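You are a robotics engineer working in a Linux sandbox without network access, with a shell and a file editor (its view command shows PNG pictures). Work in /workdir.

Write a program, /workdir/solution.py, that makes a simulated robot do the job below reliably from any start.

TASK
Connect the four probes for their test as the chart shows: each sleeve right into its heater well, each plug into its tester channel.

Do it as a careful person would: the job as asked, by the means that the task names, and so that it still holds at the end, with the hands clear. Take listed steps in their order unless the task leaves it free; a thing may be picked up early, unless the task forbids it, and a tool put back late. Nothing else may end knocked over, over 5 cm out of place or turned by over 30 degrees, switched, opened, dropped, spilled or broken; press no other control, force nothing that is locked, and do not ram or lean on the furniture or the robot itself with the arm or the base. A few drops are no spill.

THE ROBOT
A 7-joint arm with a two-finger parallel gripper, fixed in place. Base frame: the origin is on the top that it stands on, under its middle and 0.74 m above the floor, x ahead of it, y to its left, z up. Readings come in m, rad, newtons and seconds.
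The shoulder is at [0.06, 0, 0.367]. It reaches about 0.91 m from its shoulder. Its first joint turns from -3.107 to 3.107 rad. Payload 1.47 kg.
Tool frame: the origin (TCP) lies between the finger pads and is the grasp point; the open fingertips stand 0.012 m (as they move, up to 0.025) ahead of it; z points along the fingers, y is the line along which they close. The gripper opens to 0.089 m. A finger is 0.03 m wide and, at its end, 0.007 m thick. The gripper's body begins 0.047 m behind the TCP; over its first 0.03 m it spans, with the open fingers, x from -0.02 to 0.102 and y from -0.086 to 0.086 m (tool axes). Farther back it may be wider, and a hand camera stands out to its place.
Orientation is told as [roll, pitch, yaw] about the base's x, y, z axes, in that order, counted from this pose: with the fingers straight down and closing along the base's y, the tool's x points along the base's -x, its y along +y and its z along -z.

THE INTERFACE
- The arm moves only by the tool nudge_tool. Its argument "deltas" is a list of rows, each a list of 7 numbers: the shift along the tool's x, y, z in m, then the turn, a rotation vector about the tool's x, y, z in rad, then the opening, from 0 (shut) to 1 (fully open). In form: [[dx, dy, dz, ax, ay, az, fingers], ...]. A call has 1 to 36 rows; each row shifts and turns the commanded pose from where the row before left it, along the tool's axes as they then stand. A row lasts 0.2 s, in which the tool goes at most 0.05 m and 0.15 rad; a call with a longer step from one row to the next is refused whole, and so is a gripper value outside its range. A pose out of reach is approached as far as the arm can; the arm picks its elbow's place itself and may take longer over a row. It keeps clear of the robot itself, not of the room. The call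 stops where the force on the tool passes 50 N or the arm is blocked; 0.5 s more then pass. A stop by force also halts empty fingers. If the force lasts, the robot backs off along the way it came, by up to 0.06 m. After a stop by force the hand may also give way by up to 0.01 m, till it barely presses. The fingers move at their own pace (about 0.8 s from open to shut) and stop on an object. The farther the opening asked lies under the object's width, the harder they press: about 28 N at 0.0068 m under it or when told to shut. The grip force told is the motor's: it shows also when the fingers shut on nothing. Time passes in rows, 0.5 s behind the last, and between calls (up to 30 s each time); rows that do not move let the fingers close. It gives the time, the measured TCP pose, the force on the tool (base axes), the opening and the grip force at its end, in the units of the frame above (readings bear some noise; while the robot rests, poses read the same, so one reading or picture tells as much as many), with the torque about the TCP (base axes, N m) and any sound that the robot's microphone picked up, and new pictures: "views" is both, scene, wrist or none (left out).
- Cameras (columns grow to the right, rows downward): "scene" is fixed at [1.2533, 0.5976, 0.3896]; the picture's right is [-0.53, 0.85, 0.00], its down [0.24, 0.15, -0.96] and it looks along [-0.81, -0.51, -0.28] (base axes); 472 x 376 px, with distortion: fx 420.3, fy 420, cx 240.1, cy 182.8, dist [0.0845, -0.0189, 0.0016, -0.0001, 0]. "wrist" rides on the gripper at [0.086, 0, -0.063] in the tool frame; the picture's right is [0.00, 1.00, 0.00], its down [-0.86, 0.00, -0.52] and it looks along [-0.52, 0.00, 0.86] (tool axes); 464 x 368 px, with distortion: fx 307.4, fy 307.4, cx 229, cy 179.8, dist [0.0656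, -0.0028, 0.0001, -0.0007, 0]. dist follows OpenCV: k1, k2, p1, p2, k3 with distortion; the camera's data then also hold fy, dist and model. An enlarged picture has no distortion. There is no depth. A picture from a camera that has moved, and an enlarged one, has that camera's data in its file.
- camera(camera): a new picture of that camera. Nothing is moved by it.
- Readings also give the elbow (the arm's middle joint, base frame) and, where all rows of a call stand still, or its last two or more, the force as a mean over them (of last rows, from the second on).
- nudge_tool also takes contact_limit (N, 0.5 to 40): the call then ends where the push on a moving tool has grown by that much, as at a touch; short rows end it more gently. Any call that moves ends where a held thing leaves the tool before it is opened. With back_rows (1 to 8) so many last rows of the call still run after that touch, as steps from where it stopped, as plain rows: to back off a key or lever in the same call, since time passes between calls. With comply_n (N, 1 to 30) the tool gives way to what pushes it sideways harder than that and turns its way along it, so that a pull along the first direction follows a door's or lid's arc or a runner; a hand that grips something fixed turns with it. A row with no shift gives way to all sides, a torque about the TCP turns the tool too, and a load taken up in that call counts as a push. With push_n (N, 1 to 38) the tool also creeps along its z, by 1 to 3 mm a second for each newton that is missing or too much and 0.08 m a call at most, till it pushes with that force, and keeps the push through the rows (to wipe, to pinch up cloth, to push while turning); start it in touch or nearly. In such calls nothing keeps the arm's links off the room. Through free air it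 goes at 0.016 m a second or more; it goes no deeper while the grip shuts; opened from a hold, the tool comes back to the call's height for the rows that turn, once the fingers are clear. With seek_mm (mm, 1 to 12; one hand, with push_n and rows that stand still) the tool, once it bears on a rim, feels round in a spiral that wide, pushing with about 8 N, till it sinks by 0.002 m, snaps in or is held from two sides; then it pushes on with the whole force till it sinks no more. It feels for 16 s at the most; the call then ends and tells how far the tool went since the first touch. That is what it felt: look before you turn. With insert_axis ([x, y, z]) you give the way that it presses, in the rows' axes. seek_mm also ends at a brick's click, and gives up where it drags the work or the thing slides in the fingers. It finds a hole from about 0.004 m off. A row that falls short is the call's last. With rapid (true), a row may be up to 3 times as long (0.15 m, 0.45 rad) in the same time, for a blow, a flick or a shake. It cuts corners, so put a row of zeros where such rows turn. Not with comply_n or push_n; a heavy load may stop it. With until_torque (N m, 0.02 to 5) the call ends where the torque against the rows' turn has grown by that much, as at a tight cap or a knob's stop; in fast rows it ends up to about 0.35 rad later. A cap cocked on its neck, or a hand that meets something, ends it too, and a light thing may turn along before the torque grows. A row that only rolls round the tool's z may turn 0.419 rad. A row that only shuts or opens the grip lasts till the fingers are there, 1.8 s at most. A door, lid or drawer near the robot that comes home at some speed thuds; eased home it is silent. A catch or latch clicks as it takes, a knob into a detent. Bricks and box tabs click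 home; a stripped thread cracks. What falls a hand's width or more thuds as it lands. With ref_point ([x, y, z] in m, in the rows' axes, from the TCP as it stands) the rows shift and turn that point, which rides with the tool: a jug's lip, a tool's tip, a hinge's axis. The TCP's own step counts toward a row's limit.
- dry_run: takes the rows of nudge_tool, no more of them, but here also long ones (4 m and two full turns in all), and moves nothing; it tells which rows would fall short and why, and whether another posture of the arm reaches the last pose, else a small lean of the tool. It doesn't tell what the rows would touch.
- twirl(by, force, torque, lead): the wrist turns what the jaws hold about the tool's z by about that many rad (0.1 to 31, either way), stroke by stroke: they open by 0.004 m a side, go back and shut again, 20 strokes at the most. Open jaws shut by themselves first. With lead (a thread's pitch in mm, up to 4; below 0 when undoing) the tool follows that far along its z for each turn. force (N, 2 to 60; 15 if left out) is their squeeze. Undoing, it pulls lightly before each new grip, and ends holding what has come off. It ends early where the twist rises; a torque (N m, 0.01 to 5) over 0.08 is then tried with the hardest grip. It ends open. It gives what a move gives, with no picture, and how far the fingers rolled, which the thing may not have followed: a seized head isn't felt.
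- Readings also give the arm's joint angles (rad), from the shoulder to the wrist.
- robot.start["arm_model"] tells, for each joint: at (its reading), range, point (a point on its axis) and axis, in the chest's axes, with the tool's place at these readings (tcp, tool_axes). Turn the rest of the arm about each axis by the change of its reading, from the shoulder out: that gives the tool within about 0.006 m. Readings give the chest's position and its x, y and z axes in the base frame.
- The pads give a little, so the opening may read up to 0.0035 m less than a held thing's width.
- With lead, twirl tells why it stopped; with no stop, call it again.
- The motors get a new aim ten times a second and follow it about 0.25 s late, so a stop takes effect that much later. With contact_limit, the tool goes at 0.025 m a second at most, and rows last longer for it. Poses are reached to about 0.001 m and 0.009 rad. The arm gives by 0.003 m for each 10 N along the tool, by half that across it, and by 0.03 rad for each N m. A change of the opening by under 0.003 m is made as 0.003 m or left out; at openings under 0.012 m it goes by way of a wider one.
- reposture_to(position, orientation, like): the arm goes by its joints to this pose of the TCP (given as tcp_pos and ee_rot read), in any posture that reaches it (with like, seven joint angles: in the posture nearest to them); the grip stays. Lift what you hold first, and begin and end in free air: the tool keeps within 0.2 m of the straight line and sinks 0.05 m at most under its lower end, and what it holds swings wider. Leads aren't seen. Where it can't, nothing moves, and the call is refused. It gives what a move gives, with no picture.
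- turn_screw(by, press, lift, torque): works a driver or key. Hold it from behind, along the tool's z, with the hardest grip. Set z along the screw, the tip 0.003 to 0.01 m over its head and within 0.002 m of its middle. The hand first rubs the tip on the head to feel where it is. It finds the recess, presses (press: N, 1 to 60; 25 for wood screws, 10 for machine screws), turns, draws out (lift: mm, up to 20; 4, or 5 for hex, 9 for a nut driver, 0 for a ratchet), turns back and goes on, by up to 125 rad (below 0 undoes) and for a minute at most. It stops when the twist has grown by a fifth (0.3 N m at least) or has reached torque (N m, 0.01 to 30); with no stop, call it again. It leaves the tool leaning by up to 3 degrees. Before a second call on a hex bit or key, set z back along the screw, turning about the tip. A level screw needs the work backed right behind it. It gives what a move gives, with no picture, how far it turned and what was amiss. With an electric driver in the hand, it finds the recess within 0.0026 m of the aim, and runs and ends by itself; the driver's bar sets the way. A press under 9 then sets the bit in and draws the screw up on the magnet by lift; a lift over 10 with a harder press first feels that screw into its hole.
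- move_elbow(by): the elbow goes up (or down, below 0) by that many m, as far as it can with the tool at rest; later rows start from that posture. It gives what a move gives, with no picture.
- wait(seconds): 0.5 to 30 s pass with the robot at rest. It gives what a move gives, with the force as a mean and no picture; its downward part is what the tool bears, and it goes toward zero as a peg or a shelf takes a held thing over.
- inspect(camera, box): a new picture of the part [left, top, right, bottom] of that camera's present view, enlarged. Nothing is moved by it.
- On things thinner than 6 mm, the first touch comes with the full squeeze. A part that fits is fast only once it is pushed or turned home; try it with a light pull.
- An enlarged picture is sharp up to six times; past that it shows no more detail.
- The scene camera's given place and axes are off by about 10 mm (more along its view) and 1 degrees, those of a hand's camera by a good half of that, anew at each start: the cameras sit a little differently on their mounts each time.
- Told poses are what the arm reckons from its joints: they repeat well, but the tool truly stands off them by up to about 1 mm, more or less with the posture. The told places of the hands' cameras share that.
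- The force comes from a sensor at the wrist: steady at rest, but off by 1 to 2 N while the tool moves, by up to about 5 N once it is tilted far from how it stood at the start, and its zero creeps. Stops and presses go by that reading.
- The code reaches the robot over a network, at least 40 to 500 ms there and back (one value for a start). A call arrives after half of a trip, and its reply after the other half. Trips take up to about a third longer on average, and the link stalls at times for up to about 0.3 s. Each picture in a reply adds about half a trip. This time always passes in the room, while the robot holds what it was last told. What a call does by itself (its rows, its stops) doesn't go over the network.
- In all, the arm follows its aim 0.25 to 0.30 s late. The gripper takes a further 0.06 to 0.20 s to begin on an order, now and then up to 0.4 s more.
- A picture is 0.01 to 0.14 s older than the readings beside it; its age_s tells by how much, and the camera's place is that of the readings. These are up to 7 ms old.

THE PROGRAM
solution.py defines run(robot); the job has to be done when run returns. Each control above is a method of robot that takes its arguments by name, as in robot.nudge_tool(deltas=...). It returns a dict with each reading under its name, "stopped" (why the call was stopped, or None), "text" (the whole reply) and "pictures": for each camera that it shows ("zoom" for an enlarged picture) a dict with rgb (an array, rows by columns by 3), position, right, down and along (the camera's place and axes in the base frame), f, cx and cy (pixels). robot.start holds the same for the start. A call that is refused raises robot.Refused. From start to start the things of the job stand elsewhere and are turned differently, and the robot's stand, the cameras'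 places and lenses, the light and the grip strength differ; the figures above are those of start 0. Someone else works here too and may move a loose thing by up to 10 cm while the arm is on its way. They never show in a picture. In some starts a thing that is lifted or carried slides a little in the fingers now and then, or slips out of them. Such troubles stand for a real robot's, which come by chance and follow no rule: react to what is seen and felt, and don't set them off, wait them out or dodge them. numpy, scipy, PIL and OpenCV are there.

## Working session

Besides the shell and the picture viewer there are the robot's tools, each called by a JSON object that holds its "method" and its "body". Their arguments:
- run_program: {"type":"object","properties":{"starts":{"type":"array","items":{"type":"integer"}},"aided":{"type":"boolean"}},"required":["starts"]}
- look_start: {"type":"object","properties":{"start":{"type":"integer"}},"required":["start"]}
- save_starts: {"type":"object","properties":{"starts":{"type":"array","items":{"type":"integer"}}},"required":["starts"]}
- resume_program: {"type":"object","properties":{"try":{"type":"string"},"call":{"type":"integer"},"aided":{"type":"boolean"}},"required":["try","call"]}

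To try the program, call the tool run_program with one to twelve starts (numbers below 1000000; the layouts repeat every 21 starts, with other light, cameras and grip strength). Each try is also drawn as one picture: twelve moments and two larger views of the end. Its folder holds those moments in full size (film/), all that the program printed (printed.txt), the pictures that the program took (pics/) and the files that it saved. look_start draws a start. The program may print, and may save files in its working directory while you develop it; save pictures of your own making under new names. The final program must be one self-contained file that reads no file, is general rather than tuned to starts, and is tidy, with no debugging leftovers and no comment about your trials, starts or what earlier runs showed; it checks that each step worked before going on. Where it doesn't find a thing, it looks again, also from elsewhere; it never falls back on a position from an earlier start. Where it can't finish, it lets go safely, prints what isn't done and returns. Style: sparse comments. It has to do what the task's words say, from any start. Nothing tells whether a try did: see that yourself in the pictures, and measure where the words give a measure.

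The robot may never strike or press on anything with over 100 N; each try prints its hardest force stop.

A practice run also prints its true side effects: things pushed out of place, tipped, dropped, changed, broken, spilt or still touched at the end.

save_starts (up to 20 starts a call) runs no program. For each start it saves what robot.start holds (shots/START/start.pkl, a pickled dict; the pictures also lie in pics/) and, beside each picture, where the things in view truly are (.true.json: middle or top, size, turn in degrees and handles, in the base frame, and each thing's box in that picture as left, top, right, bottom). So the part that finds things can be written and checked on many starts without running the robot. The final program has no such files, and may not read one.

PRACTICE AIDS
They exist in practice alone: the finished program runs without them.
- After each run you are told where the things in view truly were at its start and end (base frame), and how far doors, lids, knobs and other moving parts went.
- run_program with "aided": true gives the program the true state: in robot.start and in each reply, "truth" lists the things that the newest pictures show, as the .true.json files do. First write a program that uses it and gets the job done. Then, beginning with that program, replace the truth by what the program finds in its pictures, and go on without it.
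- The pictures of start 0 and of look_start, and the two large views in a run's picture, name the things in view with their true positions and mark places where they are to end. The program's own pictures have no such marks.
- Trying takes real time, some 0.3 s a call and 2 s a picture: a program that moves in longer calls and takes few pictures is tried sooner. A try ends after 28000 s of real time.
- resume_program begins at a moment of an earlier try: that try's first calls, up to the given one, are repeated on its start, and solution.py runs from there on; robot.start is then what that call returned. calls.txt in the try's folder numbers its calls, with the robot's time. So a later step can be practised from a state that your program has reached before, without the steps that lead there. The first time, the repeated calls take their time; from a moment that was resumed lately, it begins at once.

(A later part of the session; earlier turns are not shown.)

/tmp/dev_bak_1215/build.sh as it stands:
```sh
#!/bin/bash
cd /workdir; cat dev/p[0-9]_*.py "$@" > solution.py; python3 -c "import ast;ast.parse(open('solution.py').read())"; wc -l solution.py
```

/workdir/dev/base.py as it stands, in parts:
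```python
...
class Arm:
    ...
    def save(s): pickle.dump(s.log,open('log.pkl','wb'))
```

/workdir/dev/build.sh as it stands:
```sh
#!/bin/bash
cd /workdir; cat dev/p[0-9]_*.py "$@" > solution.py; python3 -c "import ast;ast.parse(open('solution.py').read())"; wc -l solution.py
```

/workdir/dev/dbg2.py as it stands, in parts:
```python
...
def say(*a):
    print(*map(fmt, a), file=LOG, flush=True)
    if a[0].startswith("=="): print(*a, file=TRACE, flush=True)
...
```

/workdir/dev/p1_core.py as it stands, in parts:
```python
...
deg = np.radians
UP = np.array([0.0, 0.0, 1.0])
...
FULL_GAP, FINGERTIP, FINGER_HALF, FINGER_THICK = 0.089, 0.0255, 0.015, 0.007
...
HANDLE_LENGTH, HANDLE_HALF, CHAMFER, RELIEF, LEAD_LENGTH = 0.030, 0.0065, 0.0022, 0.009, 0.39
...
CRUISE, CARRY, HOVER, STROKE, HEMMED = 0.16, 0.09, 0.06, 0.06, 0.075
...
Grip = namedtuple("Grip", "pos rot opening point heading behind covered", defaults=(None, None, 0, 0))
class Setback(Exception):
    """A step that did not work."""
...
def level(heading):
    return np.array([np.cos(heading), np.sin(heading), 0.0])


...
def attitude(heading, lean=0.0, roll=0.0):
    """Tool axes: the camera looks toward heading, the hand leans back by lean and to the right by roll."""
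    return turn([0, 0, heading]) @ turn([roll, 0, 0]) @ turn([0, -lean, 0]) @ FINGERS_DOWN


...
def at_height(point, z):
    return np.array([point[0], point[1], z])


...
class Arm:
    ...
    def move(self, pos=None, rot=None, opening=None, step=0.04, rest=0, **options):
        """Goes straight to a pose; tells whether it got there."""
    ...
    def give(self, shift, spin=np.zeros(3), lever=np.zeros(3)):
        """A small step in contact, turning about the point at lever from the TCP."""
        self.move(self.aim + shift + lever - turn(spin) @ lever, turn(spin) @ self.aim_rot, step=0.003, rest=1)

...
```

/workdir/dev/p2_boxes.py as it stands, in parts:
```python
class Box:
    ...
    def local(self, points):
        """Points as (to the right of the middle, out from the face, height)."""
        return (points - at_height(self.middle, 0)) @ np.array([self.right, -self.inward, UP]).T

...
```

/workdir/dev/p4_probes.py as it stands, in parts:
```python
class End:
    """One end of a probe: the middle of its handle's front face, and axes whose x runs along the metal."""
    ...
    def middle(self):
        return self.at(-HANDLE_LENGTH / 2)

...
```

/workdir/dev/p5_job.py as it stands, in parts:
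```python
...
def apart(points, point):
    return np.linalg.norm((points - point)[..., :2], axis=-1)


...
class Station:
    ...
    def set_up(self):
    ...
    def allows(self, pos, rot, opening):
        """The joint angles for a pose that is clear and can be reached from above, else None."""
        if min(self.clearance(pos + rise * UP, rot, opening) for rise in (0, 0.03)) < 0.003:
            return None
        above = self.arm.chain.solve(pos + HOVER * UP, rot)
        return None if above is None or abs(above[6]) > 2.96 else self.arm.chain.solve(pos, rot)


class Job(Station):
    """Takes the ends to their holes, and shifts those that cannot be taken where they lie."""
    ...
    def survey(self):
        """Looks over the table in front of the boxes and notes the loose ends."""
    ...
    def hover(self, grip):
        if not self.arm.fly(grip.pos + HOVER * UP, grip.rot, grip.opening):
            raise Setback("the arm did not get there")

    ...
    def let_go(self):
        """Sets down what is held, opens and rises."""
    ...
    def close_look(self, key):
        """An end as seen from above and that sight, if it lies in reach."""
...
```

```bash
cd /workdir && sed -n 1,40p runs/037_start70026/trace.txt | cut -c1-150; sed -n 96,104p runs/037_start70026/calls.txt; grep -l "STOP" runs/*/log.txt; for f in runs/0{29,30,31,32,33,34,37}*/log.txt; do grep -H -A1 "^  stroke " $f | cut -c1-330 | grep -v "^--" | sed 's/runs\/\(.*\)\/log.txt/\1/' ; done
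```

```text
== 81s green plug 0  call 59
-0,1:0 [-0.6 -0.0 1.5] [0.  0.1 0.3]
-0,2:0 [-0.6 -0.1 1.6] [0.1 0.  0.2]
0,0:0 [-0.501  0.063  0.462] [ 0.  -0.1  0.3]
0,0:0 [-0.501  0.063  0.362] [0.1 0.  0.5]
0,-0:1 [-0.501  0.163 -0.038] [0.4 0.1 1.4]
0,-0:3 [-0.601  0.363 -0.138] [-0.5 0.0 3.3]
1,-0:4 [-0.7 1.2 -0.2] [-0.8 -1.3 4.1]
3,-0:3 [-0.1 3.5 -0.2] [0.0 -1.2 3.3]
5,-0:3 [0.3 5.1 -0.3] [-0.2 -1.3 3.3]
7,-0:3 [0.2 7.2 -0.4] [0.1 -1.5 3.1]
9,-0:3 [0.1 9.2 -0.2] [0.3 -1.3 3.1]
11,-0:4 [-0.3 11.2 -0.1] [-0.1 -1.5 3.9]
13,-0:3 [-0.4 12.9 -0.2] [0.2 -1.5 3.4]
16,-0:4 [-0.4 15.6 -0.3] [0.1 -1.5 3.8]
17,-0:4 [-0.2 16.9 -0.1] [0.2 -1.4 3.9]
19,-0:4 [-0.6 19.2 -0.1] [-0.3 -1.3 3.9]
21,-0:4 [-0.4 21.1 -0.1] [-0.1 -1.6 4.0]
24,-0:3 [-0.3 24.0 -0.2] [-0.1 -1.3 3.4]
25,-0:4 [-0.0 25.5 -0.2] [0.0 -1.4 3.7]
27,-0:4 [-0.1 27.4 -0.3] [0.3 -1.5 3.6]
30,-0:3 [-0.3 29.6 -0.0] [0.3 -1.5 3.3]
31,-0:4 [-0.6 31.2 -0.1] [0.2 -1.6 3.9]
33,-0:4 [-0.5 33.2 -0.3] [0.4 -1.4 3.6]
36,-0:4 [-0.6 35.8 -0.1] [0.5 -1.2 3.6]
37,-0:4 [-0.7 37.4 -0.3] [0.0 -1.4 3.6]
40,-0:3 [-0.5 39.9 -0.3] [0.0 -1.4 3.4]
41,-0:3 [-0.5 41.5 -0.2] [0.1 -1.3 3.2]
43,-0:4 [-0.4 43.4 -0.1] [0.1 -1.2 3.5]
45,-0:4 [-0.6 45.5 -0.2] [0.3 -1.2 3.5]
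48,-0:3 [-0.7 48.1 -0.1] [0.1 -1.0 3.3]
50,-0:4 [-0.8 50.1 -0.3] [0.2 -1.4 3.6]
52,-0:4 [-0.7 52.0 -0.2] [0.2 -1.2 3.5]
54,-0:4 [-0.7 53.8 -0.3] [0.0 -1.2 3.7]
56,-0:4 [-0.6 55.6 -0.1] [0.0 -1.1 3.6]
== 154s red sleeve 0  call 109
== 202s green plug 0  call 129
== 248s red sleeve 0  call 150
== 290s red sleeve 0  call 169
-2.2:0 [0.5 2.2 -0.0] [0. 0. 0.] [0. 0. 0.] [-1.6 1.0 4.4] 0 0.0132 None
96 136.1 s nudge_tool
97 137.4 s nudge_tool
98 138.7 s nudge_tool
99 139.9 s nudge_tool
100 141.2 s nudge_tool
101 142.7 s nudge_tool
102 144.5 s nudge_tool
103 146.6 s nudge_tool
104 148.6 s nudge_tool
runs/017_start12/log.txt
runs/018_start11/log.txt
runs/018_start16/log.txt
runs/022_start0/log.txt
runs/022_start12/log.txt
runs/022_start33/log.txt
runs/022_start9/log.txt
runs/029_start210/log.txt
runs/029_start219/log.txt
runs/037_start70026/log.txt
029_start210:  stroke [0.1 -12.0 6.5] [-0.0 1.0 -0.0] touch [-0.1 0.5 2.2]
029_start210- 1,2:-0 1,1:-0 1,0:0 1,0:0 1,-0:2 1,-0:4 3,0:3 5,0:3 7,0:3 9,0:3 11,0:6 13,0:3 15,0:3 18,0:3 20,0:4 21,0:3 24,-0:3 25,0:3 27,0:4 29,0:4 31,0:4 33,0:3 35,0:4 37,0:3 39,0:3 41,0:3 43,0:3 45,0:4 47,0:5 50,0:3 52,0:3 54,0:3 55,0:3 57,0:3 60,0:5  stroked [-0.3 59.5 0.2] [0.1 -2.5 5.5] None
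029_start210:  stroke [-1.5 2.6 6.5] [-0.504  0.864 -0.   ] touch [0.5 -0.4 2.9]
029_start210- -1,3:0 -1,2:0 -0,1:0 -1,1:0 -0,-0:1 -1,-1:1 -1,-1:1 -1,-1:3 1,-1:3 3,-1:3 5,-1:3 7,-1:3 8,-1:5 11,-1:3 13,-1:3 15,-1:3 17,-1:3 19,-1:4 21,-1:4 23,-1:3 25,-1:4 26,-1:3 29,-1:3 31,-1:3 32,-1:3 35,-1:3 36,-1:6 39,-1:3 40,-1:3 42,-1:4 44,-1:4 46,-1:4 48,-1:5 49,-1:4 52,-1:2 53,-1:5 56,-1:4 58,-1:2 59,-1:5 
029_start210:  stroke [0.0 -2.0 6.5] [-0.0 1.0 -0.0] touch [-0.5 -0.7 1.5]
029_start210- -1,1:0 -1,0:0 -1,0:0 -1,-0:2 -1,-0:2 -1,-0:4 0,-0:4 3,-1:4 5,-1:4 7,-0:3 9,-1:4 11,-0:4 13,-1:-0 13,-1:3 14,-1:4 16,-1:4 19,-1:4 21,-1:4 23,-1:4 24,-0:4 27,-1:4 29,-1:4 31,-1:4 33,-1:4 35,-1:4 36,-0:4 40,-1:-0 40,-1:3 41,-1:3 42,-1:3 45,-1:3 47,-1:4 49,-1:4 51,-1:4 53,-1:4 55,-1:4 58,-1:3 59,-1:0  stro
029_start211:  stroke [-0.0 -12.0 6.5] [0.0 1.0 -0.0] touch [0.4 0.8 2.5]
029_start211- 1,2:0 1,1:-0 1,0:0 1,-0:0 1,-0:1 1,-0:2 2,0:5 3,0:4 5,0:4 7,0:3 10,0:3 11,-0:4 14,0:4 16,0:3 17,0:4 20,0:3 21,0:5 24,0:3 26,0:3 27,-0:3 29,-0:4 33,-0:3 34,-0:3 36,-0:4 37,-0:3 40,-0:4 43,-0:3 43,-0:4 45,-0:5 48,-0:3 50,-0:3 52,-0:3 54,-0:4 56,-0:3 58,-0:2  stroked [-0.2 58.0 -0.1] [0.7 -1.3 2.6] None
029_start214:  stroke [-1.7 1.0 6.5] [ 0.866 -0.501 -0.   ] touch [0.1 0.2 2.7]
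029_start214- -0,3:0 -0,2:-0 0,1:-0 0,1:-0 0,-1:-0 0,-2:1 0,-2:1 0,-2:3 2,-1:4 3,-1:4 6,-1:4 8,-1:4 10,-1:5 12,-2:4 14,-1:4 16,-1:4 18,-1:4 20,-1:4 22,-1:1 22,-1:4 23,-1:4 26,-1:4 28,-1:4 30,-1:4 33,-1:4 34,-1:4 37,-1:0 36,-1:3 38,-1:4 40,-1:4 42,-1:4 44,-1:4 46,-2:4 48,-2:4 49,-1:4 51,-1:5 54,-1:0 54,-1:3 55,-1:4 5
029_start214:  stroke [0.0 27.0 -6.5] [-0.0 -1.0 -0.0] touch [-0.4 0.5 2.5]
029_start214- -0,3:0 -1,1:-0 -0,1:-0 -1,-1:-0 -1,-1:-0 -1,-1:1 -1,-1:1 -1,-1:3 1,-1:2 2,-1:5 5,-1:3 6,-1:5 9,-1:3 11,-1:3 13,-1:6 15,-1:3 17,-1:3 20,-1:3 21,-1:3 23,-1:3 25,-1:6 27,-1:4 30,-1:4 31,-1:4 33,-1:3 35,-1:4 37,-1:3 39,-1:3 42,-1:4 43,-1:3 46,-1:4 47,-1:4 49,-1:3 51,-1:4 53,-1:3 55,-1:3 57,-1:3 60,-1:3  st
029_start214:  stroke [-0.0 -27.0 -6.5] [0.0 1.0 -0.0] touch [-0.0 0.7 1.5]
029_start214- 1,1:0 1,0:0 1,1:0 -0,-0:0 -0,-0:2 2,-0:2 3,-0:3 6,-0:2 7,-0:5 10,-0:3 12,-0:4 14,-0:3 16,-0:4 18,-0:3 21,-0:5 23,-0:3 24,-0:3 27,-0:3 28,-0:3 29,-0:5 32,-0:3 34,-0:4 37,-0:3 38,-0:4 40,-0:3 42,-0:4 44,-0:4 47,-0:3 48,-0:3 51,-0:4 52,-0:3 54,-0:5 56,-0:3 58,-0:4  stroked [0.5 58.5 -0.4] [-0.8 -2.5 3.4] 
029_start214:  stroke [0.0 27.0 -6.5] [-0.0 -1.0 -0.0] touch [-0.1 0.7 2.1]
029_start214- -1,2:0 -1,2:0 -1,1:-0 -1,0:-0 -1,-0:1 -1,-0:1 -1,-0:2 1,-0:2 2,-0:3 4,-0:3 7,-0:4 8,-0:4 11,-0:4 13,-0:3 15,-0:3 17,-0:4 19,-0:4 22,-0:3 23,-0:4 25,-0:3 27,-0:4 29,-0:3 31,-1:4 33,-0:4 35,-0:3 38,-0:3 39,-0:5 42,-0:3 44,-0:3 45,-0:3 48,-0:3 49,-0:3 51,-0:5 53,-0:3 55,-0:3 58,-0:4 60,-0:3  stroked [-0.5
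029_start214:  stroke [-0.0 -27.0 -6.5] [0.0 1.0 -0.0] touch [0.8 0.4 1.8]
029_start214- 0,2:-0 0,1:-0 0,-0:0 0,-0:0 0,-0:2 0,-0:3 3,-0:4 5,-0:3 7,-0:3 9,-0:5 11,-0:3 14,-0:3 15,-0:3 17,-0:5 20,-0:3 22,-0:3 24,-0:3 26,-0:5 27,-0:3 30,-0:4 32,-0:4 34,-0:3 36,-0:3 38,-0:3 40,-0:5 41,-0:3 44,-0:4 46,-0:4 47,-0:4 50,-0:3 52,-0:3 54,-0:4 56,-0:4 59,-0:3  stroked [0.6 58.7 -0.2] [-1.4 -2.3 2.6] 
029_start215:  stroke [-6.0 10.4 6.5] [-0.5    0.866 -0.   ] touch [-0.6 0.4 2.0]
029_start215- 1,2:-0 1,1:0 1,0:0 1,0:0 1,-1:0 1,-2:1 1,-2:1 1,-2:4 3,-2:3 4,-2:3 6,-3:3 9,-3:-0 9,-3:2 11,-3:3 13,-3:4 16,-4:3 17,-4:0 17,-5:0 17,-6:-0  stroked [-8.6 14.4 -5.6] [-0.1  0.4 -0.2] None
029_start215:  stroke [-6.0 10.4 6.5] [-0.5    0.866 -0.   ] touch [-0.4 0.1 1.8]
029_start215- 0,2:-0 0,1:-0 0,-0:-0 0,-0:-0 0,-1:-0 0,-2:1 0,-2:1 0,-2:4 2,-2:4 5,-2:-0 5,-2:3 6,-2:4 8,-3:2 10,-3:3 13,-3:-0 12,-3:2 14,-4:0 14,-5:0  stroked [-7.2 12.4 -5.4] [-0.3  0.   0.2] None
029_start219:  stroke [-0.0 -8.0 6.5] [-0.0 -1.0 -0.0] touch [0.3 0.8 2.6]
029_start219- -1,3:-0 -1,2:-0 -1,2:-0 -1,1:-0 -1,-0:-0 -1,-0:-0 -1,-1:1 -1,-1:4 -0,-1:3 2,-1:4 4,-1:3 6,-1:3 8,-1:3 10,-1:3 12,-1:3 14,-1:4  STOP 165 stopped in row 2: the force on the tool passed its limit at 50 N (the readings are from after the stop); the commanded pose is now the measured one
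029_start221:  stroke [0.0 -2.0 6.5] [-0.0 1.0 -0.0] touch [-0.6 0.5 1.4]
029_start221- 1,1:0 1,2:0 0,0:0 0,-0:2 0,-0:2 1,-0:3 4,-0:3 5,-0:3 8,-0:3 8,0:5 11,-0:3 13,-0:3 15,0:3 17,0:4 19,-0:4 22,-0:3 23,-0:4 25,-0:3 27,0:3 29,-0:5 32,-0:3 33,-0:3 36,-0:3 37,-0:5 39,-0:3 42,0:3 43,-0:3 46,0:3 46,-0:5 50,-0:3 52,0:3 54,0:3 55,0:5 58,0:3 59,-0:3  stroked [-0.4 59.2 -0.0] [-0.6 -1.4 3.3] None
032_start222:  stroke [0.0 -7.0 6.5] [-0.0 1.0 -0.0] touch [0.4 -0.5 1.5]
032_start222- -1,1:0 -1,2:0 -1,1:0 -0,0:1 -0,0:1 -0,0:3 1,0:4 3,0:4 5,0:3 7,0:4 9,0:3 11,0:3 13,-0:3 15,0:3 17,0:3 18,0:4 21,-0:4 24,0:3 25,0:4 27,0:4 28,0:4 31,0:4 33,0:4 35,0:4 37,0:4 39,0:3 42,0:3 43,0:3 45,0:3 47,0:4 49,0:3 51,0:3 53,0:4 55,0:4 57,0:3 59,-0:4  stroked [0.4 59.0 -0.0] [-0.1 -1.6 3.6] None
032_start229:  stroke [-23.4 13.5 -6.5] [ 0.867 -0.499 -0.   ] touch [-0.3 -0.2 2.0]
032_start229-  stroked [52.7 -29.8 2.2] [ 0.   0.9 -0.2] None
032_start231:  stroke [-0.0 -12.0 6.5] [0.0 1.0 -0.0] touch [0.6 -0.1 1.3]
032_start231- -0,1:0 -0,1:0 -0,0:0 0,-0:1 -0,-0:3 2,-0:4 3,-0:3 6,-0:3 7,-0:3 9,-0:3 11,-0:3 13,-0:6 15,-0:3 17,-0:4 19,-0:4 21,-0:3 24,-0:3 25,-0:4 27,-0:4 29,-0:3 31,-0:3 33,-0:3 35,-0:3 37,-0:3 39,-0:5 42,-0:4 43,-0:4 45,-0:3 47,-0:3 50,-0:3 52,-0:3 54,-0:3 55,-0:4 58,-0:4 60,-0:3  stroked [-0.0 59.5 -0.2] [0.2 -
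032_start235:  stroke [0.0 27.0 -6.5] [-0.0 -1.0 -0.0] touch [-0.3 0.4 2.1]
032_start235-  stroked [-0.7 -59.4 2.3] [-0.5 0.5 1.5] None
032_start235:  stroke [-4.0 6.9 6.5] [-0.499  0.867 -0.   ] touch [-0.0 -0.4 2.0]
032_start235- -0,2:0 -1,1:0 -1,-0:0 -1,-0:0 -0,-1:1 -0,-1:3 1,-1:2 3,-1:3 5,-1:4 7,-1:3 9,-1:4 12,-1:3 13,-2:2 16,-2:2 18,-2:3 20,-2:2 21,-2:3 23,-2:4 25,-2:3 27,-2:4 29,-2:4 32,-2:4 33,-2:4 35,-2:3 38,-4:0 38,-5:-0 38,-4:-0 38,-5:0  stroked [-18.9 32.8 -5.2] [-0.7 -0.2 -0.5] None
032_start236:  stroke [-6.0 10.4 6.5] [-0.502  0.865 -0.   ] touch [0.8 -0.2 2.6]
032_start236- -1,3:0 -1,1:0 -1,1:0 -1,0:-0 -0,-1:-0 -0,-1:0 -0,-2:1 -0,-2:4 2,-2:4 3,-2:4 6,-2:-0 6,-3:2 8,-3:4 10,-3:4 12,-3:-0 12,-3:3 14,-3:4 15,-3:3 17,-4:4 19,-4:0 20,-5:0 20,-5:0 19,-6:-0  stroked [-9.3 17.1 -6.0] [ 0.  -0.1 -0.6] None
032_start236:  stroke [-4.0 6.9 6.5] [-0.502  0.865 -0.   ] touch [-0.1 0.2 2.2]
032_start236- 0,2:0 0,1:-0 0,0:-0 0,0:-0 0,-1:-0 0,-1:2 2,-1:4 4,-2:0 4,-2:3 6,-2:4 7,-2:3 11,-3:0 11,-3:4 13,-3:4 14,-3:2 16,-3:-0 16,-3:3 18,-4:3 20,-4:3 22,-4:-0 22,-5:0  stroked [-11.3 19.3 -5.3] [ 0.3 -0.1 -0.3] None
033_start252:  stroke [0.0 -12.0 6.5] [-0.0 1.0 -0.0] touch [-0.1 -0.1 2.7]
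033_start252- -0,3:-0 -0,1:-0 -0,2:0 -0,1:-0 -0,-0:1 -0,-0:1 -0,-0:3 0,-0:4 3,0:4 4,-0:2 6,-0:6 9,0:3 10,0:3 12,0:3 15,0:3 16,-0:5 19,-0:3 21,-0:3 23,0:3 25,-0:3 27,0:3 29,-0:6 31,0:4 33,-0:4 35,0:3 37,-0:4 39,0:3 42,0:3 43,0:3 45,0:3 48,-0:3 48,-0:6 51,0:3 53,0:2 55,0:6 58,0:3 59,0:3  stroked [-0.6 58.7 0.1] [-0.6 
033_start252:  stroke [3.5 -6.1 6.5] [-0.503  0.865 -0.   ] touch [-0.4 0.1 5.4]
033_start252- 0,5:2 2,5:2 5,5:2 6,5:2 8,4:3 10,4:3 12,4:3 14,4:2 16,4:2 17,3:2 20,4:2 22,3:2 23,3:2 26,2:2 28,2:2 29,2:2 31,2:2 34,1:-0 34,-0:-0 34,-0:-0 34,-1:-0 35,-2:-0 35,-3:0 35,-3:-0 35,-4:0 35,-5:0  stroked [-17.3 30.0 -5.4] [0.2 0.5 0.5] None
033_start253:  stroke [-0.0 -12.0 6.5] [0.0 1.0 -0.0] touch [-0.4 -0.4 2.2]
033_start253- -0,2:0 -0,1:0 -0,1:0 -0,0:0 -0,-0:2 1,0:3 2,0:3 5,0:3 7,0:4 9,0:3 11,0:4 14,0:3 16,0:3 17,0:4 19,0:3 21,0:4 24,0:3 25,0:4 27,0:3 29,0:3 31,0:4 34,0:3 35,0:3 37,0:4 39,0:3 42,0:3 43,0:3 45,0:4 47,0:3 49,0:3 51,0:4 54,0:3 55,0:5 57,0:3 60,0:3  stroked [-0.9 59.7 0.1] [0.4 -1.3 3.2] None
033_start256:  stroke [-13.5 -23.4 -6.5] [ 0.499  0.867 -0.   ] touch [0.2 -0.6 1.9]
033_start256-  stroked [30.5 51.8 2.7] [-0.3 -0.6  0. ] None
033_start257:  stroke [-6.0 10.4 6.5] [-0.502  0.865 -0.   ] touch [0.4 -0.2 1.9]
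033_start257- -0,2:-0 -0,1:-0 -0,1:0 -0,-0:0 -0,-1:-0 -0,-1:-0 -0,-2:3 1,-2:4 4,-2:3 6,-2:0 6,-2:3 8,-2:4 10,-3:3 12,-3:3 14,-3:-0 14,-3:3 16,-3:3 18,-4:3 20,-5:1 20,-5:1 20,-5:1  stroked [-10.1 17.6 -5.5] [-0.6 0.3 1.3] None
033_start257:  stroke [-6.0 10.4 6.5] [-0.502  0.865 -0.   ] touch [0.0 0.4 1.7]
033_start257- 0,2:-0 0,1:-0 1,1:-0 0,-0:-0 0,-1:1 0,-1:0 0,-1:3 2,-1:3 4,-1:3 6,-1:3 7,-2:3 9,-2:6 12,-2:2 14,-2:3 16,-1:3 18,-2:3 19,-2:4 22,-2:3 24,-2:3 25,-1:6 28,-1:3 30,-2:3 32,-1:3 34,-2:3 36,-2:3 37,-1:4 40,-1:4 42,-2:3 44,-2:3 46,-1:3 48,-2:4 50,-2:4 51,-2:7 54,-1:4 56,-2:4 58,-2:4 59,-2:4  stroked [-29.6 51
033_start261:  stroke [10.4 -6.0 6.5] [ 0.866 -0.5   -0.   ] touch [0.1 0.2 1.4]
033_start261- 0,1:-0 -0,1:-1 -0,1:-1 -0,-0:-0 0,-1:1 0,-1:3 1,-1:3 4,-1:3 7,-1:3 8,-1:4 10,-1:4 12,-1:3 14,-1:3 15,-1:7  stroked [13.4 -7.4 -1.2] [-3.4 1.1 7.1] None
033_start263:  stroke [0.0 -2.0 6.5] [-0.0 1.0 -0.0] touch [0.0 -0.3 2.7]
033_start263- -0,3:0 -0,2:0 -0,2:0 -0,0:0 -0,0:0 -0,-0:0 -0,-0:0 -0,-0:3 1,-1:3 3,-1:3 5,-1:3 6,-1:5 9,-1:3 11,-1:4 13,-1:3 15,-1:3 17,-1:3 18,-1:3 21,-1:3 22,-1:3 24,-0:5 27,-1:3 29,-1:4 31,-1:4 33,-0:4 35,-1:4 37,-0:4 39,-1:4 41,-1:4 43,-1:3 45,-1:4 47,-0:4 49,-0:4 51,-0:4 53,-0:4 55,-1:3 57,-1:3 59,-0:4  stroked 
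034_start214:  stroke [-0.1 -27.0 -6.5] [0.0 1.0 -0.0] touch [0.4 -0.1 2.6]
034_start214-  stroked [0.6 60.3 1.8] [0.  0.4 0.3] None
034_start215:  stroke [-6.0 10.4 6.5] [-0.498  0.867 -0.   ] touch [0.3 -0.1 1.9]
034_start215- -0,2:-0 -0,2:-0 -0,1:0 -0,-0:-0 -0,-1:-0 -0,-1:0 -0,-2:1 -0,-2:1 -0,-2:4 2,-2:3 3,-2:3 6,-3:3 8,-3:4 10,-3:0 10,-3:3 12,-3:3 14,-4:3 16,-4:-0 16,-5:-1  stroked [-7.5 13.7 -5.2] [-0.1  0.4 -0.3] None
034_start215:  stroke [-6.0 10.4 6.5] [-0.498  0.867 -0.   ] touch [0.4 -0.3 1.8]
034_start215- -0,2:0 -0,2:0 -1,1:0 -1,0:0 -1,0:0 -0,-1:0 -0,-2:2 2,-2:0 2,-2:3 4,-2:3 6,-2:4 8,-2:0 8,-3:4 10,-3:3 12,-3:4 14,-3:4 16,-3:0 16,-4:0 16,-4:0 16,-5:0  stroked [-7.8 13.8 -5.4] [ 0.1 -0.3  0.2] None
034_start5010:  stroke [0.0 -7.0 6.5] [-0.0 1.0 -0.0] touch [0.1 -0.0 1.8]
034_start5010- -0,2:0 -0,1:-0 -0,-0:0 -0,-0:0 0,-0:2 1,-0:4 3,-0:3 5,-0:3 7,-0:3 9,-0:4 11,-0:4 13,-0:4 15,-0:3 17,-0:4 19,-1:4 21,-0:4 23,-0:3 25,-0:4 27,-0:4 29,-0:4 31,-0:4 33,-0:4 35,-0:4 37,-0:3 40,-0:3 41,-1:3 43,-0:3 45,-0:3 48,-0:4 50,-0:4 52,-1:4 53,-0:4 55,-1:4 57,-0:5 59,-0:4  stroked [0.5 59.5 -0.3] [-0.
034_start5019:  stroke [-0.0 -12.0 6.5] [0.0 1.0 -0.0] touch [0.3 0.7 1.7]
034_start5019- 1,2:-0 1,1:-0 1,-0:0 1,-0:0 1,-0:2 2,-0:4 3,-0:2 5,-0:5 7,-0:3 9,-0:3 11,-0:3 13,-0:5 16,-0:3 18,0:3 19,-0:6 22,-0:3 23,-0:3 25,0:3 26,-0:5 30,-0:3 32,-0:3 35,-0:3 36,-0:6 38,-0:3 39,-0:3 42,-0:3 45,-0:3 46,-0:3 48,-0:5 51,-0:3 52,-0:3 54,-0:3 56,-0:3 59,-0:2  stroked [0.6 59.1 -0.4] [0.1 -1.2 2.8] No
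037_start70014:  stroke [0.0 -12.0 6.5] [-0.0 1.0 -0.0] touch [-0.2 -0.6 2.1]
037_start70014- -1,2:0 -0,1:0 -0,1:0 -1,0:0 -1,-0:2 1,0:4 3,0:4 5,0:3 7,-0:4 9,0:3 10,-0:3 13,0:3 14,0:3 17,0:3 19,-0:3 20,0:3 23,0:3 24,-0:3 27,0:4 29,0:3 31,-0:3 32,0:6 35,0:4 37,0:3 39,0:3 41,0:3 43,0:3 45,0:3 47,0:3 49,0:3 51,0:6 53,0:3 55,0:3 57,-0:3 59,0:3  stroked [-0.1 59.2 0.1] [-0.3 -1.3 3.4] None
037_start70014:  stroke [-0.0 8.0 6.5] [-0.0 1.0 -0.0] touch [0.4 0.7 3.1]
037_start70014- 1,3:0 1,3:-0 0,2:0 1,1:2 2,2:1 2,1:3 4,1:3 6,1:4 7,1:4 9,1:4 12,-0:-2 12,-1:-2 12,-2:-1 13,-2:1 13,-2:4 14,-2:5 16,-2:5 19,-2:2 19,-2:2 19,-2:4 21,-3:4 23,-3:0 23,-3:0 23,-3:4 25,-6:-2  stroked [0.3 24.9 -5.5] [ 0.2 -0.3  0. ] None
037_start70014:  stroke [-6.0 10.4 6.5] [-0.501  0.865 -0.   ] touch [0.8 0.5 3.0]
037_start70014- 0,3:2 2,3:2 4,3:2 6,2:1 6,2:1 6,1:1 6,1:1 7,0:-0 6,0:-0 6,-1:0 6,-2:-0 6,-3:0 6,-3:-0 6,-4:-0 6,-5:0  stroked [-2.1 6.0 -5.2] [ 0.2 -0.4  0.1] None
037_start70026:  stroke [0.0 -7.0 6.5] [-0.0 1.0 -0.0] touch [-0.6 -0.0 1.5]
037_start70026- -0,1:0 -0,2:0 0,0:0 0,0:0 0,-0:1 0,-0:3 1,-0:4 3,-0:3 5,-0:3 7,-0:3 9,-0:3 11,-0:4 13,-0:3 16,-0:4 17,-0:4 19,-0:4 21,-0:4 24,-0:3 25,-0:4 27,-0:4 30,-0:3 31,-0:4 33,-0:4 36,-0:4 37,-0:4 40,-0:3 41,-0:3 43,-0:4 45,-0:4 48,-0:3 50,-0:4 52,-0:4 54,-0:4 56,-0:4  STOP 100 stopped in row 2: the force on t
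```

```bash
cd /workdir && python3 -c "
import pickle
from PIL import Image
L=pickle.load(open('runs/037_start70026/log.pkl','rb'))
W=Image.new('RGB',(464*3,368))
for k,i in enumerate((18,19,21)): W.paste(Image.fromarray(L[i]['P']['rgb']),(464*k,0))
W.save('/tmp/m.png')"
```

```text
(no output)
```

View /tmp/m.png

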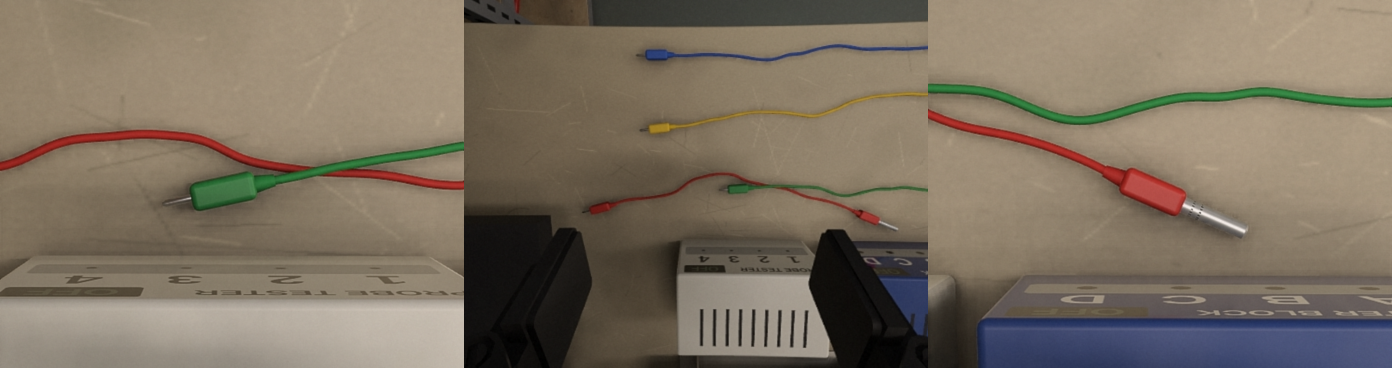

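```bash
cd /workdir && grep -o "STOP [0-9]* stopped in row [0-9]*: .\{0,75\}" runs/*/log.txt | cut -c1-170; for f in runs/029_start210 runs/029_start219; do grep -B1 -A1 "STOP" $f/log.txt | cut -c1-420; done; grep -c "^  stroke " runs/0{29,32,33,34,37}*/log.txt | grep -v ":0" | wc -l
```

```text
runs/017_start12/log.txt:STOP 109 stopped in row 3: the held thing left the tool; the commanded pose is now the measured one
runs/017_start12/log.txt:STOP 129 stopped in row 3: the arm was blocked (forearm on something outside); the commanded pose is n
runs/017_start12/log.txt:STOP 130 stopped in row 3: the arm was blocked (forearm on something outside); the commanded pose is n
runs/018_start11/log.txt:STOP 71 stopped in row 2: the force on the tool passed its limit at 50 N (the readings are from after
runs/018_start11/log.txt:STOP 115 stopped in row 12: the force on the tool passed its limit at 58 N (the readings are from after
runs/018_start11/log.txt:STOP 117 stopped in row 2: the force on the tool passed its limit at 60 N (the readings are from after
runs/018_start11/log.txt:STOP 118 stopped in row 2: the force on the tool passed its limit at 50 N (the readings are from after
runs/018_start11/log.txt:STOP 120 stopped in row 3: the force on the tool passed its limit at 54 N (the readings are from after
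runs/018_start11/log.txt:STOP 121 stopped in row 2: the force on the tool passed its limit at 50 N (the readings are from after
runs/018_start11/log.txt:STOP 125 stopped in row 2: the force on the tool passed its limit at 50 N (the readings are from after
runs/018_start11/log.txt:STOP 187 stopped in row 2: the force on the tool passed its limit at 51 N (the readings are from after
runs/018_start11/log.txt:STOP 188 stopped in row 3: the force on the tool passed its limit at 50 N (the readings are from after
runs/018_start11/log.txt:STOP 190 stopped in row 3: the force on the tool passed its limit at 50 N (the readings are from after
runs/018_start11/log.txt:STOP 191 stopped in row 2: the force on the tool passed its limit at 50 N (the readings are from after
runs/018_start11/log.txt:STOP 232 stopped in row 14: the force on the tool passed its limit at 50 N (the readings are from after
runs/018_start11/log.txt:STOP 235 stopped in row 2: the force on the tool passed its limit at 50 N (the readings are from after
runs/018_start11/log.txt:STOP 237 stopped in row 2: the force on the tool passed its limit at 50 N (the readings are from after
runs/018_start11/log.txt:STOP 238 stopped in row 3: the force on the tool passed its limit at 50 N (the readings are from after
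runs/018_start11/log.txt:STOP 284 stopped in row 14: the force on the tool passed its limit at 50 N (the readings are from after
runs/018_start11/log.txt:STOP 286 stopped in row 2: the force on the tool passed its limit at 55 N (the readings are from after
runs/018_start11/log.txt:STOP 287 stopped in row 3: the force on the tool passed its limit at 50 N (the readings are from after
runs/018_start11/log.txt:STOP 289 stopped in row 3: the force on the tool passed its limit at 50 N (the readings are from after
runs/018_start11/log.txt:STOP 290 stopped in row 3: the force on the tool passed its limit at 50 N (the readings are from after
runs/018_start16/log.txt:STOP 136 stopped in row 1: the held thing left the tool; the commanded pose is now the measured one
runs/018_start16/log.txt:STOP 137 stopped in row 1: the force on the tool passed its limit at 50 N (the readings are from after
runs/022_start0/log.txt:STOP 88 stopped in row 3: the force on the tool passed its limit at 50 N (the readings are from after
runs/022_start0/log.txt:STOP 105 stopped in row 14: the force on the tool passed its limit at 50 N (the readings are from after
runs/022_start0/log.txt:STOP 121 stopped in row 12: the force on the tool passed its limit at 50 N (the readings are from after
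runs/022_start0/log.txt:STOP 122 stopped in row 10: the force on the tool passed its limit at 50 N (the readings are from after
runs/022_start12/log.txt:STOP 74 stopped in row 7: the force on the tool passed its limit at 50 N (the readings are from after
runs/022_start12/log.txt:STOP 91 stopped in row 6: the force on the tool passed its limit at 50 N (the readings are from after
runs/022_start12/log.txt:STOP 108 stopped in row 8: the force on the tool passed its limit at 50 N (the readings are from after
runs/022_start33/log.txt:STOP 62 stopped in row 11: the force on the tool passed its limit at 50 N (the readings are from after
runs/022_start33/log.txt:STOP 79 stopped in row 4: the force on the tool passed its limit at 50 N (the readings are from after
runs/022_start33/log.txt:STOP 96 stopped in row 6: the force on the tool passed its limit at 50 N (the readings are from after
runs/022_start9/log.txt:STOP 147 stopped in row 7: the force on the tool passed its limit at 50 N (the readings are from after
runs/029_start210/log.txt:STOP 381 stopped in row 1: the force on the tool passed its limit at 51 N (the readings are from after
runs/029_start219/log.txt:STOP 165 stopped in row 2: the force on the tool passed its limit at 50 N (the readings are from after
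runs/037_start70026/log.txt:STOP 100 stopped in row 2: the force on the tool passed its limit at 50 N (the readings are from after
  HEARD heard: pop
  STOP 381 stopped in row 1: the force on the tool passed its limit at 51 N (the readings are from after the stop); the commanded pose is now the measured one
 [57] [58]loose rp(198,194,166) yp(253,-8,-153) rs(639,105,-12) bp(211,226,174) bs(657,177,-13)
  stroke [-0.0 -8.0 6.5] [-0.0 -1.0 -0.0] touch [0.3 0.8 2.6]
 -1,3:-0 -1,2:-0 -1,2:-0 -1,1:-0 -1,-0:-0 -1,-0:-0 -1,-1:1 -1,-1:4 -0,-1:3 2,-1:4 4,-1:3 6,-1:3 8,-1:3 10,-1:3 12,-1:3 14,-1:4  STOP 165 stopped in row 2: the force on the tool passed its limit at 50 N (the readings are from after the stop); the commanded pose is now the measured one
  stroked [0.4 -15.6 -1.2] [-0.5 0.3 1.5] stopped in row 2: the force on the tool passed its limit at 50 N (the readings are from after the stop); the commanded pose is now the measured one
23
```

```bash
cd /workdir && cat > dev/e5.py <<'EOF'

def rub2(self, pos, way, unloaded, press):
    arm = self.arm; worst = 0; n = 0
    for n in range(50):
        force, gone = arm.wrench[0] - unloaded, arm.pos - pos
        worst = max(worst, force[2])
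        if gone @ way > STROKE - 0.002 or gone[2] < -0.005 or np.hypot(*force[:2]) > 3.8 or force[2] > 15:
            break
        arm.give(0.002 * way * (force[2] > 0.43 * press) + np.clip(0.0002 * (force[2] - press) * (3.5 / press if force[2] < 0.5 else 1), -0.001, 0.001) * UP)
        if arm.stopped:
            break
    return n, round(worst, 1), round((arm.pos - pos) @ way * 1000), arm.stopped and arm.stopped[17:75]

def work(self):
    self.set_up(); self.survey(); arm = self.arm
    keys = sorted(self.loose, key=lambda k: abs(self.bench.local(self.loose[k][0].middle)[1] - 0.13) + max(0, apart(self.loose[k][0].middle, arm.chain.points[0]) - 0.62) * 3 + max(0, 0.3 - self.loose[k][0].middle[0]) * 3)[:3]
    for i in range(24):
        key = keys[i // 2 % 3]; press = (3.5, 1.8)[(i + i // 6) % 2]
        try:
            if i % 2 == 0: self.survey()
            end, sight = self.close_look(key)
            if not end: continue
            way = level(end.heading + np.pi / 2)
            if (way @ self.bench.inward > 0) != (self.bench.local(end.middle)[1] > 0.15): way = -way
            h = np.arctan2(-way[1], -way[0])
            rot = attitude(h, deg(4))
            pos = at_height(end.middle + 0.007 * way, 2 * HANDLE_HALF) - FINGERTIP * rot[:, 2]
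            if any(self.allows(p, rot, 0) is None for p in (pos, pos + STROKE * way)):
                rot = attitude(h + np.pi, deg(4)); pos = at_height(end.middle - 0.007 * way, 2 * HANDLE_HALF) - FINGERTIP * rot[:, 2]
                if any(self.allows(p, rot, 0) is None for p in (pos, pos + STROKE * way)): continue
            self.hover(Grip(pos, rot, 0))
            arm.move(pos + 0.02 * UP, contact_limit=6, step=0.005, rest=1)
            unloaded = arm.wrench[0]
            arm.move(pos + 0.002 * UP, contact_limit=3, step=0.002, rest=1)
            r = rub2(self, pos, way, unloaded, press)
            arm.move(arm.aim + 0.02 * UP, step=0.01); self.let_go()
            self.loose[key] = End(*key, end.front + way * r[2] / 1000, end.frame), sight
            try: e2, _ = self.close_look(key); moved = round((e2.middle - end.middle) @ way * 1000); self.loose[key] = e2, _
            except Exception: moved = None
            say("EXP", press, key[1], *r, moved)
        except Setback as e:
            self.let_go()
    raise Setback("experiment")
Job.work = work
EOF
dev/build.sh dev/dbg2.py dev/e5.py
```

```text
1573 solution.py
```

{"method": "run_program", "body": {"starts": [70026,219,70014,70032]}}

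```text
start 70026: the program ran to its end; ended at 1804 s after 1266 calls; force stops 2, the hardest at 50 N; side effects: none; picture: runs/038_start70026/film.png
truly, at the start (base frame, m): red probe lead middle [0.386, 0.198, 0.003]; red probe sleeve middle [0.612, 0.188, 0.007], turned 9.0 degrees; red jack plug middle [0.17, 0.205, 0.007], turned 145.0 degrees; blue probe lead middle [0.485, 0.429, 0.003]; blue probe sleeve middle [0.711, 0.432, 0.007], turned 1.0 degrees; blue jack plug middle [0.268, 0.427, 0.007], turned -174.0 degrees; green probe lead middle [0.603, 0.22, 0.003]; green probe sleeve middle [0.827, 0.255, 0.007], turned 22.0 degrees; green jack plug middle [0.389, 0.184, 0.007], turned -168.0 degrees; yellow probe lead middle [0.484, 0.353, 0.003]; yellow probe sleeve middle [0.709, 0.379, 0.007], turned 0.0 degrees; yellow jack plug middle [0.269, 0.327, 0.007], turned -168.0 degrees
truly, at the end (base frame, m): red probe lead middle [0.388, 0.32, 0.003]; red probe sleeve middle [0.606, 0.334, 0.007], turned 173.0 degrees; red jack plug middle [0.198, 0.231, 0.007], turned -170.0 degrees; blue probe lead middle [0.485, 0.429, 0.003]; blue probe sleeve middle [0.711, 0.432, 0.007], turned 1.0 degrees; blue jack plug middle [0.268, 0.427, 0.007], turned -174.0 degrees; green probe lead middle [0.554, 0.336, 0.004]; green probe sleeve middle [0.766, 0.273, 0.007], turned 0.0 degrees; green jack plug middle [0.342, 0.319, 0.007], turned -161.0 degrees; yellow probe lead middle [0.46, 0.371, 0.003]; yellow probe sleeve middle [0.685, 0.377, 0.007], turned -8.0 degrees; yellow jack plug middle [0.246, 0.341, 0.007], turned -170.0 degrees
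Not done (experiment). Not connected: red sleeve, red plug, blue sleeve, blue plug, green sleeve, green plug, yellow sleeve, yellow plug.

start 219: the program ran to its end; ended at 1672 s after 1230 calls; force stops 2, the hardest at 50 N; side effects: none; picture: runs/038_start219/film.png
truly, at the start (base frame, m): red probe lead middle [0.432, 0.127, 0.003]; red probe sleeve middle [0.652, 0.179, 0.007], turned 27.0 degrees; red jack plug middle [0.221, 0.079, 0.007], turned 173.0 degrees; blue probe lead middle [0.44, 0.253, 0.003]; blue probe sleeve middle [0.664, 0.286, 0.007], turned 9.0 degrees; blue jack plug middle [0.226, 0.221, 0.007], turned -166.0 degrees; green probe lead middle [0.55, 0.085, 0.004]; green probe sleeve middle [0.773, 0.104, 0.007], turned 45.0 degrees; green jack plug middle [0.336, 0.065, 0.007], turned 95.0 degrees; yellow probe lead middle [0.51, 0.087, 0.003]; yellow probe sleeve middle [0.734, 0.062, 0.007], turned -5.0 degrees; yellow jack plug middle [0.296, 0.116, 0.007], turned 174.0 degrees
truly, at the end (base frame, m): red probe lead middle [0.457, 0.196, 0.003]; red probe sleeve middle [0.682, 0.198, 0.007], turned 10.0 degrees; red jack plug middle [0.252, 0.153, 0.007], turned 164.0 degrees; blue probe lead middle [0.44, 0.253, 0.003]; blue probe sleeve middle [0.664, 0.286, 0.007], turned 9.0 degrees; blue jack plug middle [0.226, 0.221, 0.007], turned -166.0 degrees; green probe lead middle [0.546, 0.134, 0.004]; green probe sleeve middle [0.769, 0.102, 0.007], turned 48.0 degrees; green jack plug middle [0.334, 0.181, 0.007], turned 103.0 degrees; yellow probe lead middle [0.506, 0.133, 0.003]; yellow probe sleeve middle [0.721, 0.062, 0.007], turned -17.0 degrees; yellow jack plug middle [0.302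, 0.204, 0.007], turned 165.0 degrees; test chart middle [0.55, -0.239, 0.173], turned -178.0 degrees
Not done (experiment). Not connected: red sleeve, red plug, blue sleeve, blue plug, green sleeve, green plug, yellow sleeve, yellow plug.

start 70014: the program ran to its end; ended at 1630 s after 1274 calls; force stops 0; side effects: none; picture: runs/038_start70014/film.png
truly, at the start (base frame, m): red probe lead middle [0.436, 0.138, 0.003]; red probe sleeve middle [0.655, 0.08, 0.007], turned 163.0 degrees; red jack plug middle [0.227, 0.193, 0.007], turned 141.0 degrees; blue probe lead middle [0.434, 0.207, 0.003]; blue probe sleeve middle [0.659, 0.183, 0.007], turned -6.0 degrees; blue jack plug middle [0.218, 0.23, 0.007], turned 179.0 degrees; green probe lead middle [0.576, 0.043, 0.003]; green probe sleeve middle [0.8, 0.012, 0.007], turned -2.0 degrees; green jack plug middle [0.361, 0.073, 0.007], turned 163.0 degrees; yellow probe lead middle [0.643, 0.079, 0.003]; yellow probe sleeve middle [0.862, 0.127, 0.007], turned 10.0 degrees; yellow jack plug middle [0.43, 0.039, 0.007], turned -171.0 degrees
truly, at the end (base frame, m): red probe lead middle [0.462, 0.179, 0.003]; red probe sleeve middle [0.686, 0.148, 0.007], turned -3.0 degrees; red jack plug middle [0.245, 0.193, 0.007], turned 144.0 degrees; blue probe lead middle [0.475, 0.21, 0.003]; blue probe sleeve middle [0.701, 0.205, 0.007], turned -4.0 degrees; blue jack plug middle [0.259, 0.225, 0.007], turned -179.0 degrees; green probe lead middle [0.555, 0.066, 0.003]; green probe sleeve middle [0.775, 0.015, 0.007], turned -11.0 degrees; green jack plug middle [0.342, 0.112, 0.007], turned 173.0 degrees; yellow probe lead middle [0.641, 0.091, 0.003]; yellow probe sleeve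 middle [0.864, 0.128, 0.007], turned 6.0 degrees; yellow jack plug middle [0.429, 0.048, 0.007], turned -161.0 degrees; test chart middle [0.579, -0.251, 0.173], turned 174.0 degrees
Not done (experiment). Not connected: red sleeve, red plug, blue sleeve, blue plug, green sleeve, green plug, yellow sleeve, yellow plug.

start 70032: the program ran to its end; ended at 1515 s after 1331 calls; force stops 0; side effects: none; picture: runs/038_start70032/film.png
truly, at the start (base frame, m): red probe lead middle [0.56, 0.196, 0.004]; red probe sleeve middle [0.777, 0.134, 0.007], turned 23.0 degrees; red jack plug middle [0.352, 0.257, 0.007], turned 163.0 degrees; blue probe lead middle [0.508, 0.377, 0.003]; blue probe sleeve middle [0.734, 0.383, 0.007], turned 2.0 degrees; blue jack plug middle [0.291, 0.372, 0.007], turned -173.0 degrees; green probe lead middle [0.395, 0.214, 0.003]; green probe sleeve middle [0.619, 0.222, 0.007], turned 4.0 degrees; green jack plug middle [0.179, 0.204, 0.007], turned -172.0 degrees; yellow probe lead middle [0.551, 0.267, 0.003]; yellow probe sleeve middle [0.774, 0.232, 0.007], turned -16.0 degrees; yellow jack plug middle [0.336, 0.3, 0.007], turned 177.0 degrees
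truly, at the end (base frame, m): red probe lead middle [0.554, 0.195, 0.003]; red probe sleeve middle [0.771, 0.135, 0.007], turned 18.0 degrees; red jack plug middle [0.341, 0.217, 0.007], turned -177.0 degrees; blue probe lead middle [0.508, 0.377, 0.003]; blue probe sleeve middle [0.734, 0.383, 0.007], turned 2.0 degrees; blue jack plug middle [0.291, 0.372, 0.007], turned -173.0 degrees; green probe lead middle [0.424, 0.233, 0.003]; green probe sleeve middle [0.645, 0.276, 0.007], turned 24.0 degrees; green jack plug middle [0.21, 0.202, 0.007], turned -174.0 degrees; yellow probe lead middle [0.561, 0.297, 0.003]; yellow probe sleeve middle [0.764, 0.241, 0.007], turned -32.0 degrees; yellow jack plug middle [0.362, 0.234, 0.007], turned 140.0 degrees; test chart middle [0.369, -0.151, 0.173], turned -176.0 degrees
Not done (experiment). Not connected: red sleeve, red plug, blue sleeve, blue plug, green sleeve, green plug, yellow sleeve, yellow plug.
```

```bash
cd /workdir && cp dev/final_v1.py /tmp/keep.py; for p in 3.5 1.8; do echo "press $p"; grep -ho "EXP $p.*" runs/038*/log.txt | cut -d' ' -f3- | sed 's/None/-/; s/sleeve/s/; s/plug/p/' | tr '\n' ';'; echo; done
```

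```text
press 3.5
p 35 4.7 44 - 28;s 35 5.2 61 - 59;p 36 5.9 52 - 33;p 37 6.3 59 - 51;s 37 5.0 59 - 55;p 34 3.9 48 - 27;p 36 5.5 59 - 49;s 36 4.8 60 - 59;p 30 6.2 38 - 19;p 12 3.7 11  the force on the tool passed its limit at 50 N (the readi 9;s 36 4.6 59 - 59;p 37 3.9 59 - 52;s 36 4.7 60 - 55;s 36 5.1 60 - 46;p 37 6.0 59 - 55;s 35 5.3 59 - 58;s 35 4.9 58 - 50;p 36 4.3 59 - 47;s 37 5.2 60 - 59;s 36 4.7 59 - 29;p 35 6.7 59 - 56;s 37 4.6 61 - 53;s 35 5.6 58 - 31;p 36 5.6 59 - 55;s 35 4.8 59 - 58;p 37 5.6 60 - 56;p 39 4.9 61 - 49;s 35 5.1 60 - 56;p 36 5.9 60 - 56;p 34 6.2 58 - 49;s 36 4.5 60 - 55;p 35 4.0 59 - 53;p 31 5.8 39 - 22;s 36 4.0 59 - 51;p 32 5.8 52  the force on the tool passed its limit at 50 N (the readi 46;p 37 6.1 60 - 56;s 38 5.6 58 - 53;p 36 7.8 58 - 45;p 36 5.5 58 - 51;s 39 5.1 60 - 57;p 34 4.6 44 - 24;p 36 6.5 58 - 50;s 38 4.6 60 - 55;p 37 6.1 59 - 0;p 37 5.5 60 - 55;s 39 5.4 60 - 55;p 39 6.0 58 - 26;p 35 5.4 58 - 52;
press 1.8
p 28 4.2 24 - 7;s 37 3.8 40 - 25;p 22 3.4 16 - 1;p 24 4.0 21 - 3;s 31 3.8 33 - 18;p 24 4.2 16 - 0;p 44 3.3 58 - 28;s 39 3.3 58 - 47;p 24 3.4 18 - 1;p 18 3.2 21  the force on the tool passed its limit at 50 N (the readi 12;s 36 3.4 40 - 22;p 20 3.5 16 - 0;s 37 3.3 44 - 28;s 28 3.5 26 - 9;p 26 3.4 26 - 10;s 36 3.1 59 - 45;s 41 16.6 56 - 32;p 26 4.3 22 - 6;s 28 3.1 32 - 13;s 34 3.3 37 - 21;p 27 3.4 26 - 6;s 40 2.7 50 - 12;s 40 3.2 58 - 0;p 29 4.2 28 - 13;s 33 3.4 29 - 10;p 27 3.2 26 - 8;p 30 3.5 31 - 13;s 28 3.0 30 - 15;p 32 3.4 25 - 8;p 27 3.3 29 - 9;s 34 4.5 39 - 22;p 32 3.5 29 - 13;p 23 4.0 31  the force on the tool passed its limit at 50 N (the readi 18;s 37 3.7 29 - 12;p 39 3.0 58 - 41;p 42 4.0 58 - 18;s 39 2.8 59 - 49;p 38 3.6 38 - 20;p 25 3.9 20 - 4;s 34 4.2 38 - 20;p 34 4.1 34 - 14;p 35 2.9 40 - 20;s 28 3.2 28 - 14;p 35 3.7 32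 - 14;p 31 3.8 23 - 1;s 42 3.4 59 - 40;p 49 3.7 54 - 0;p 36 3.2 41 - 20;
```

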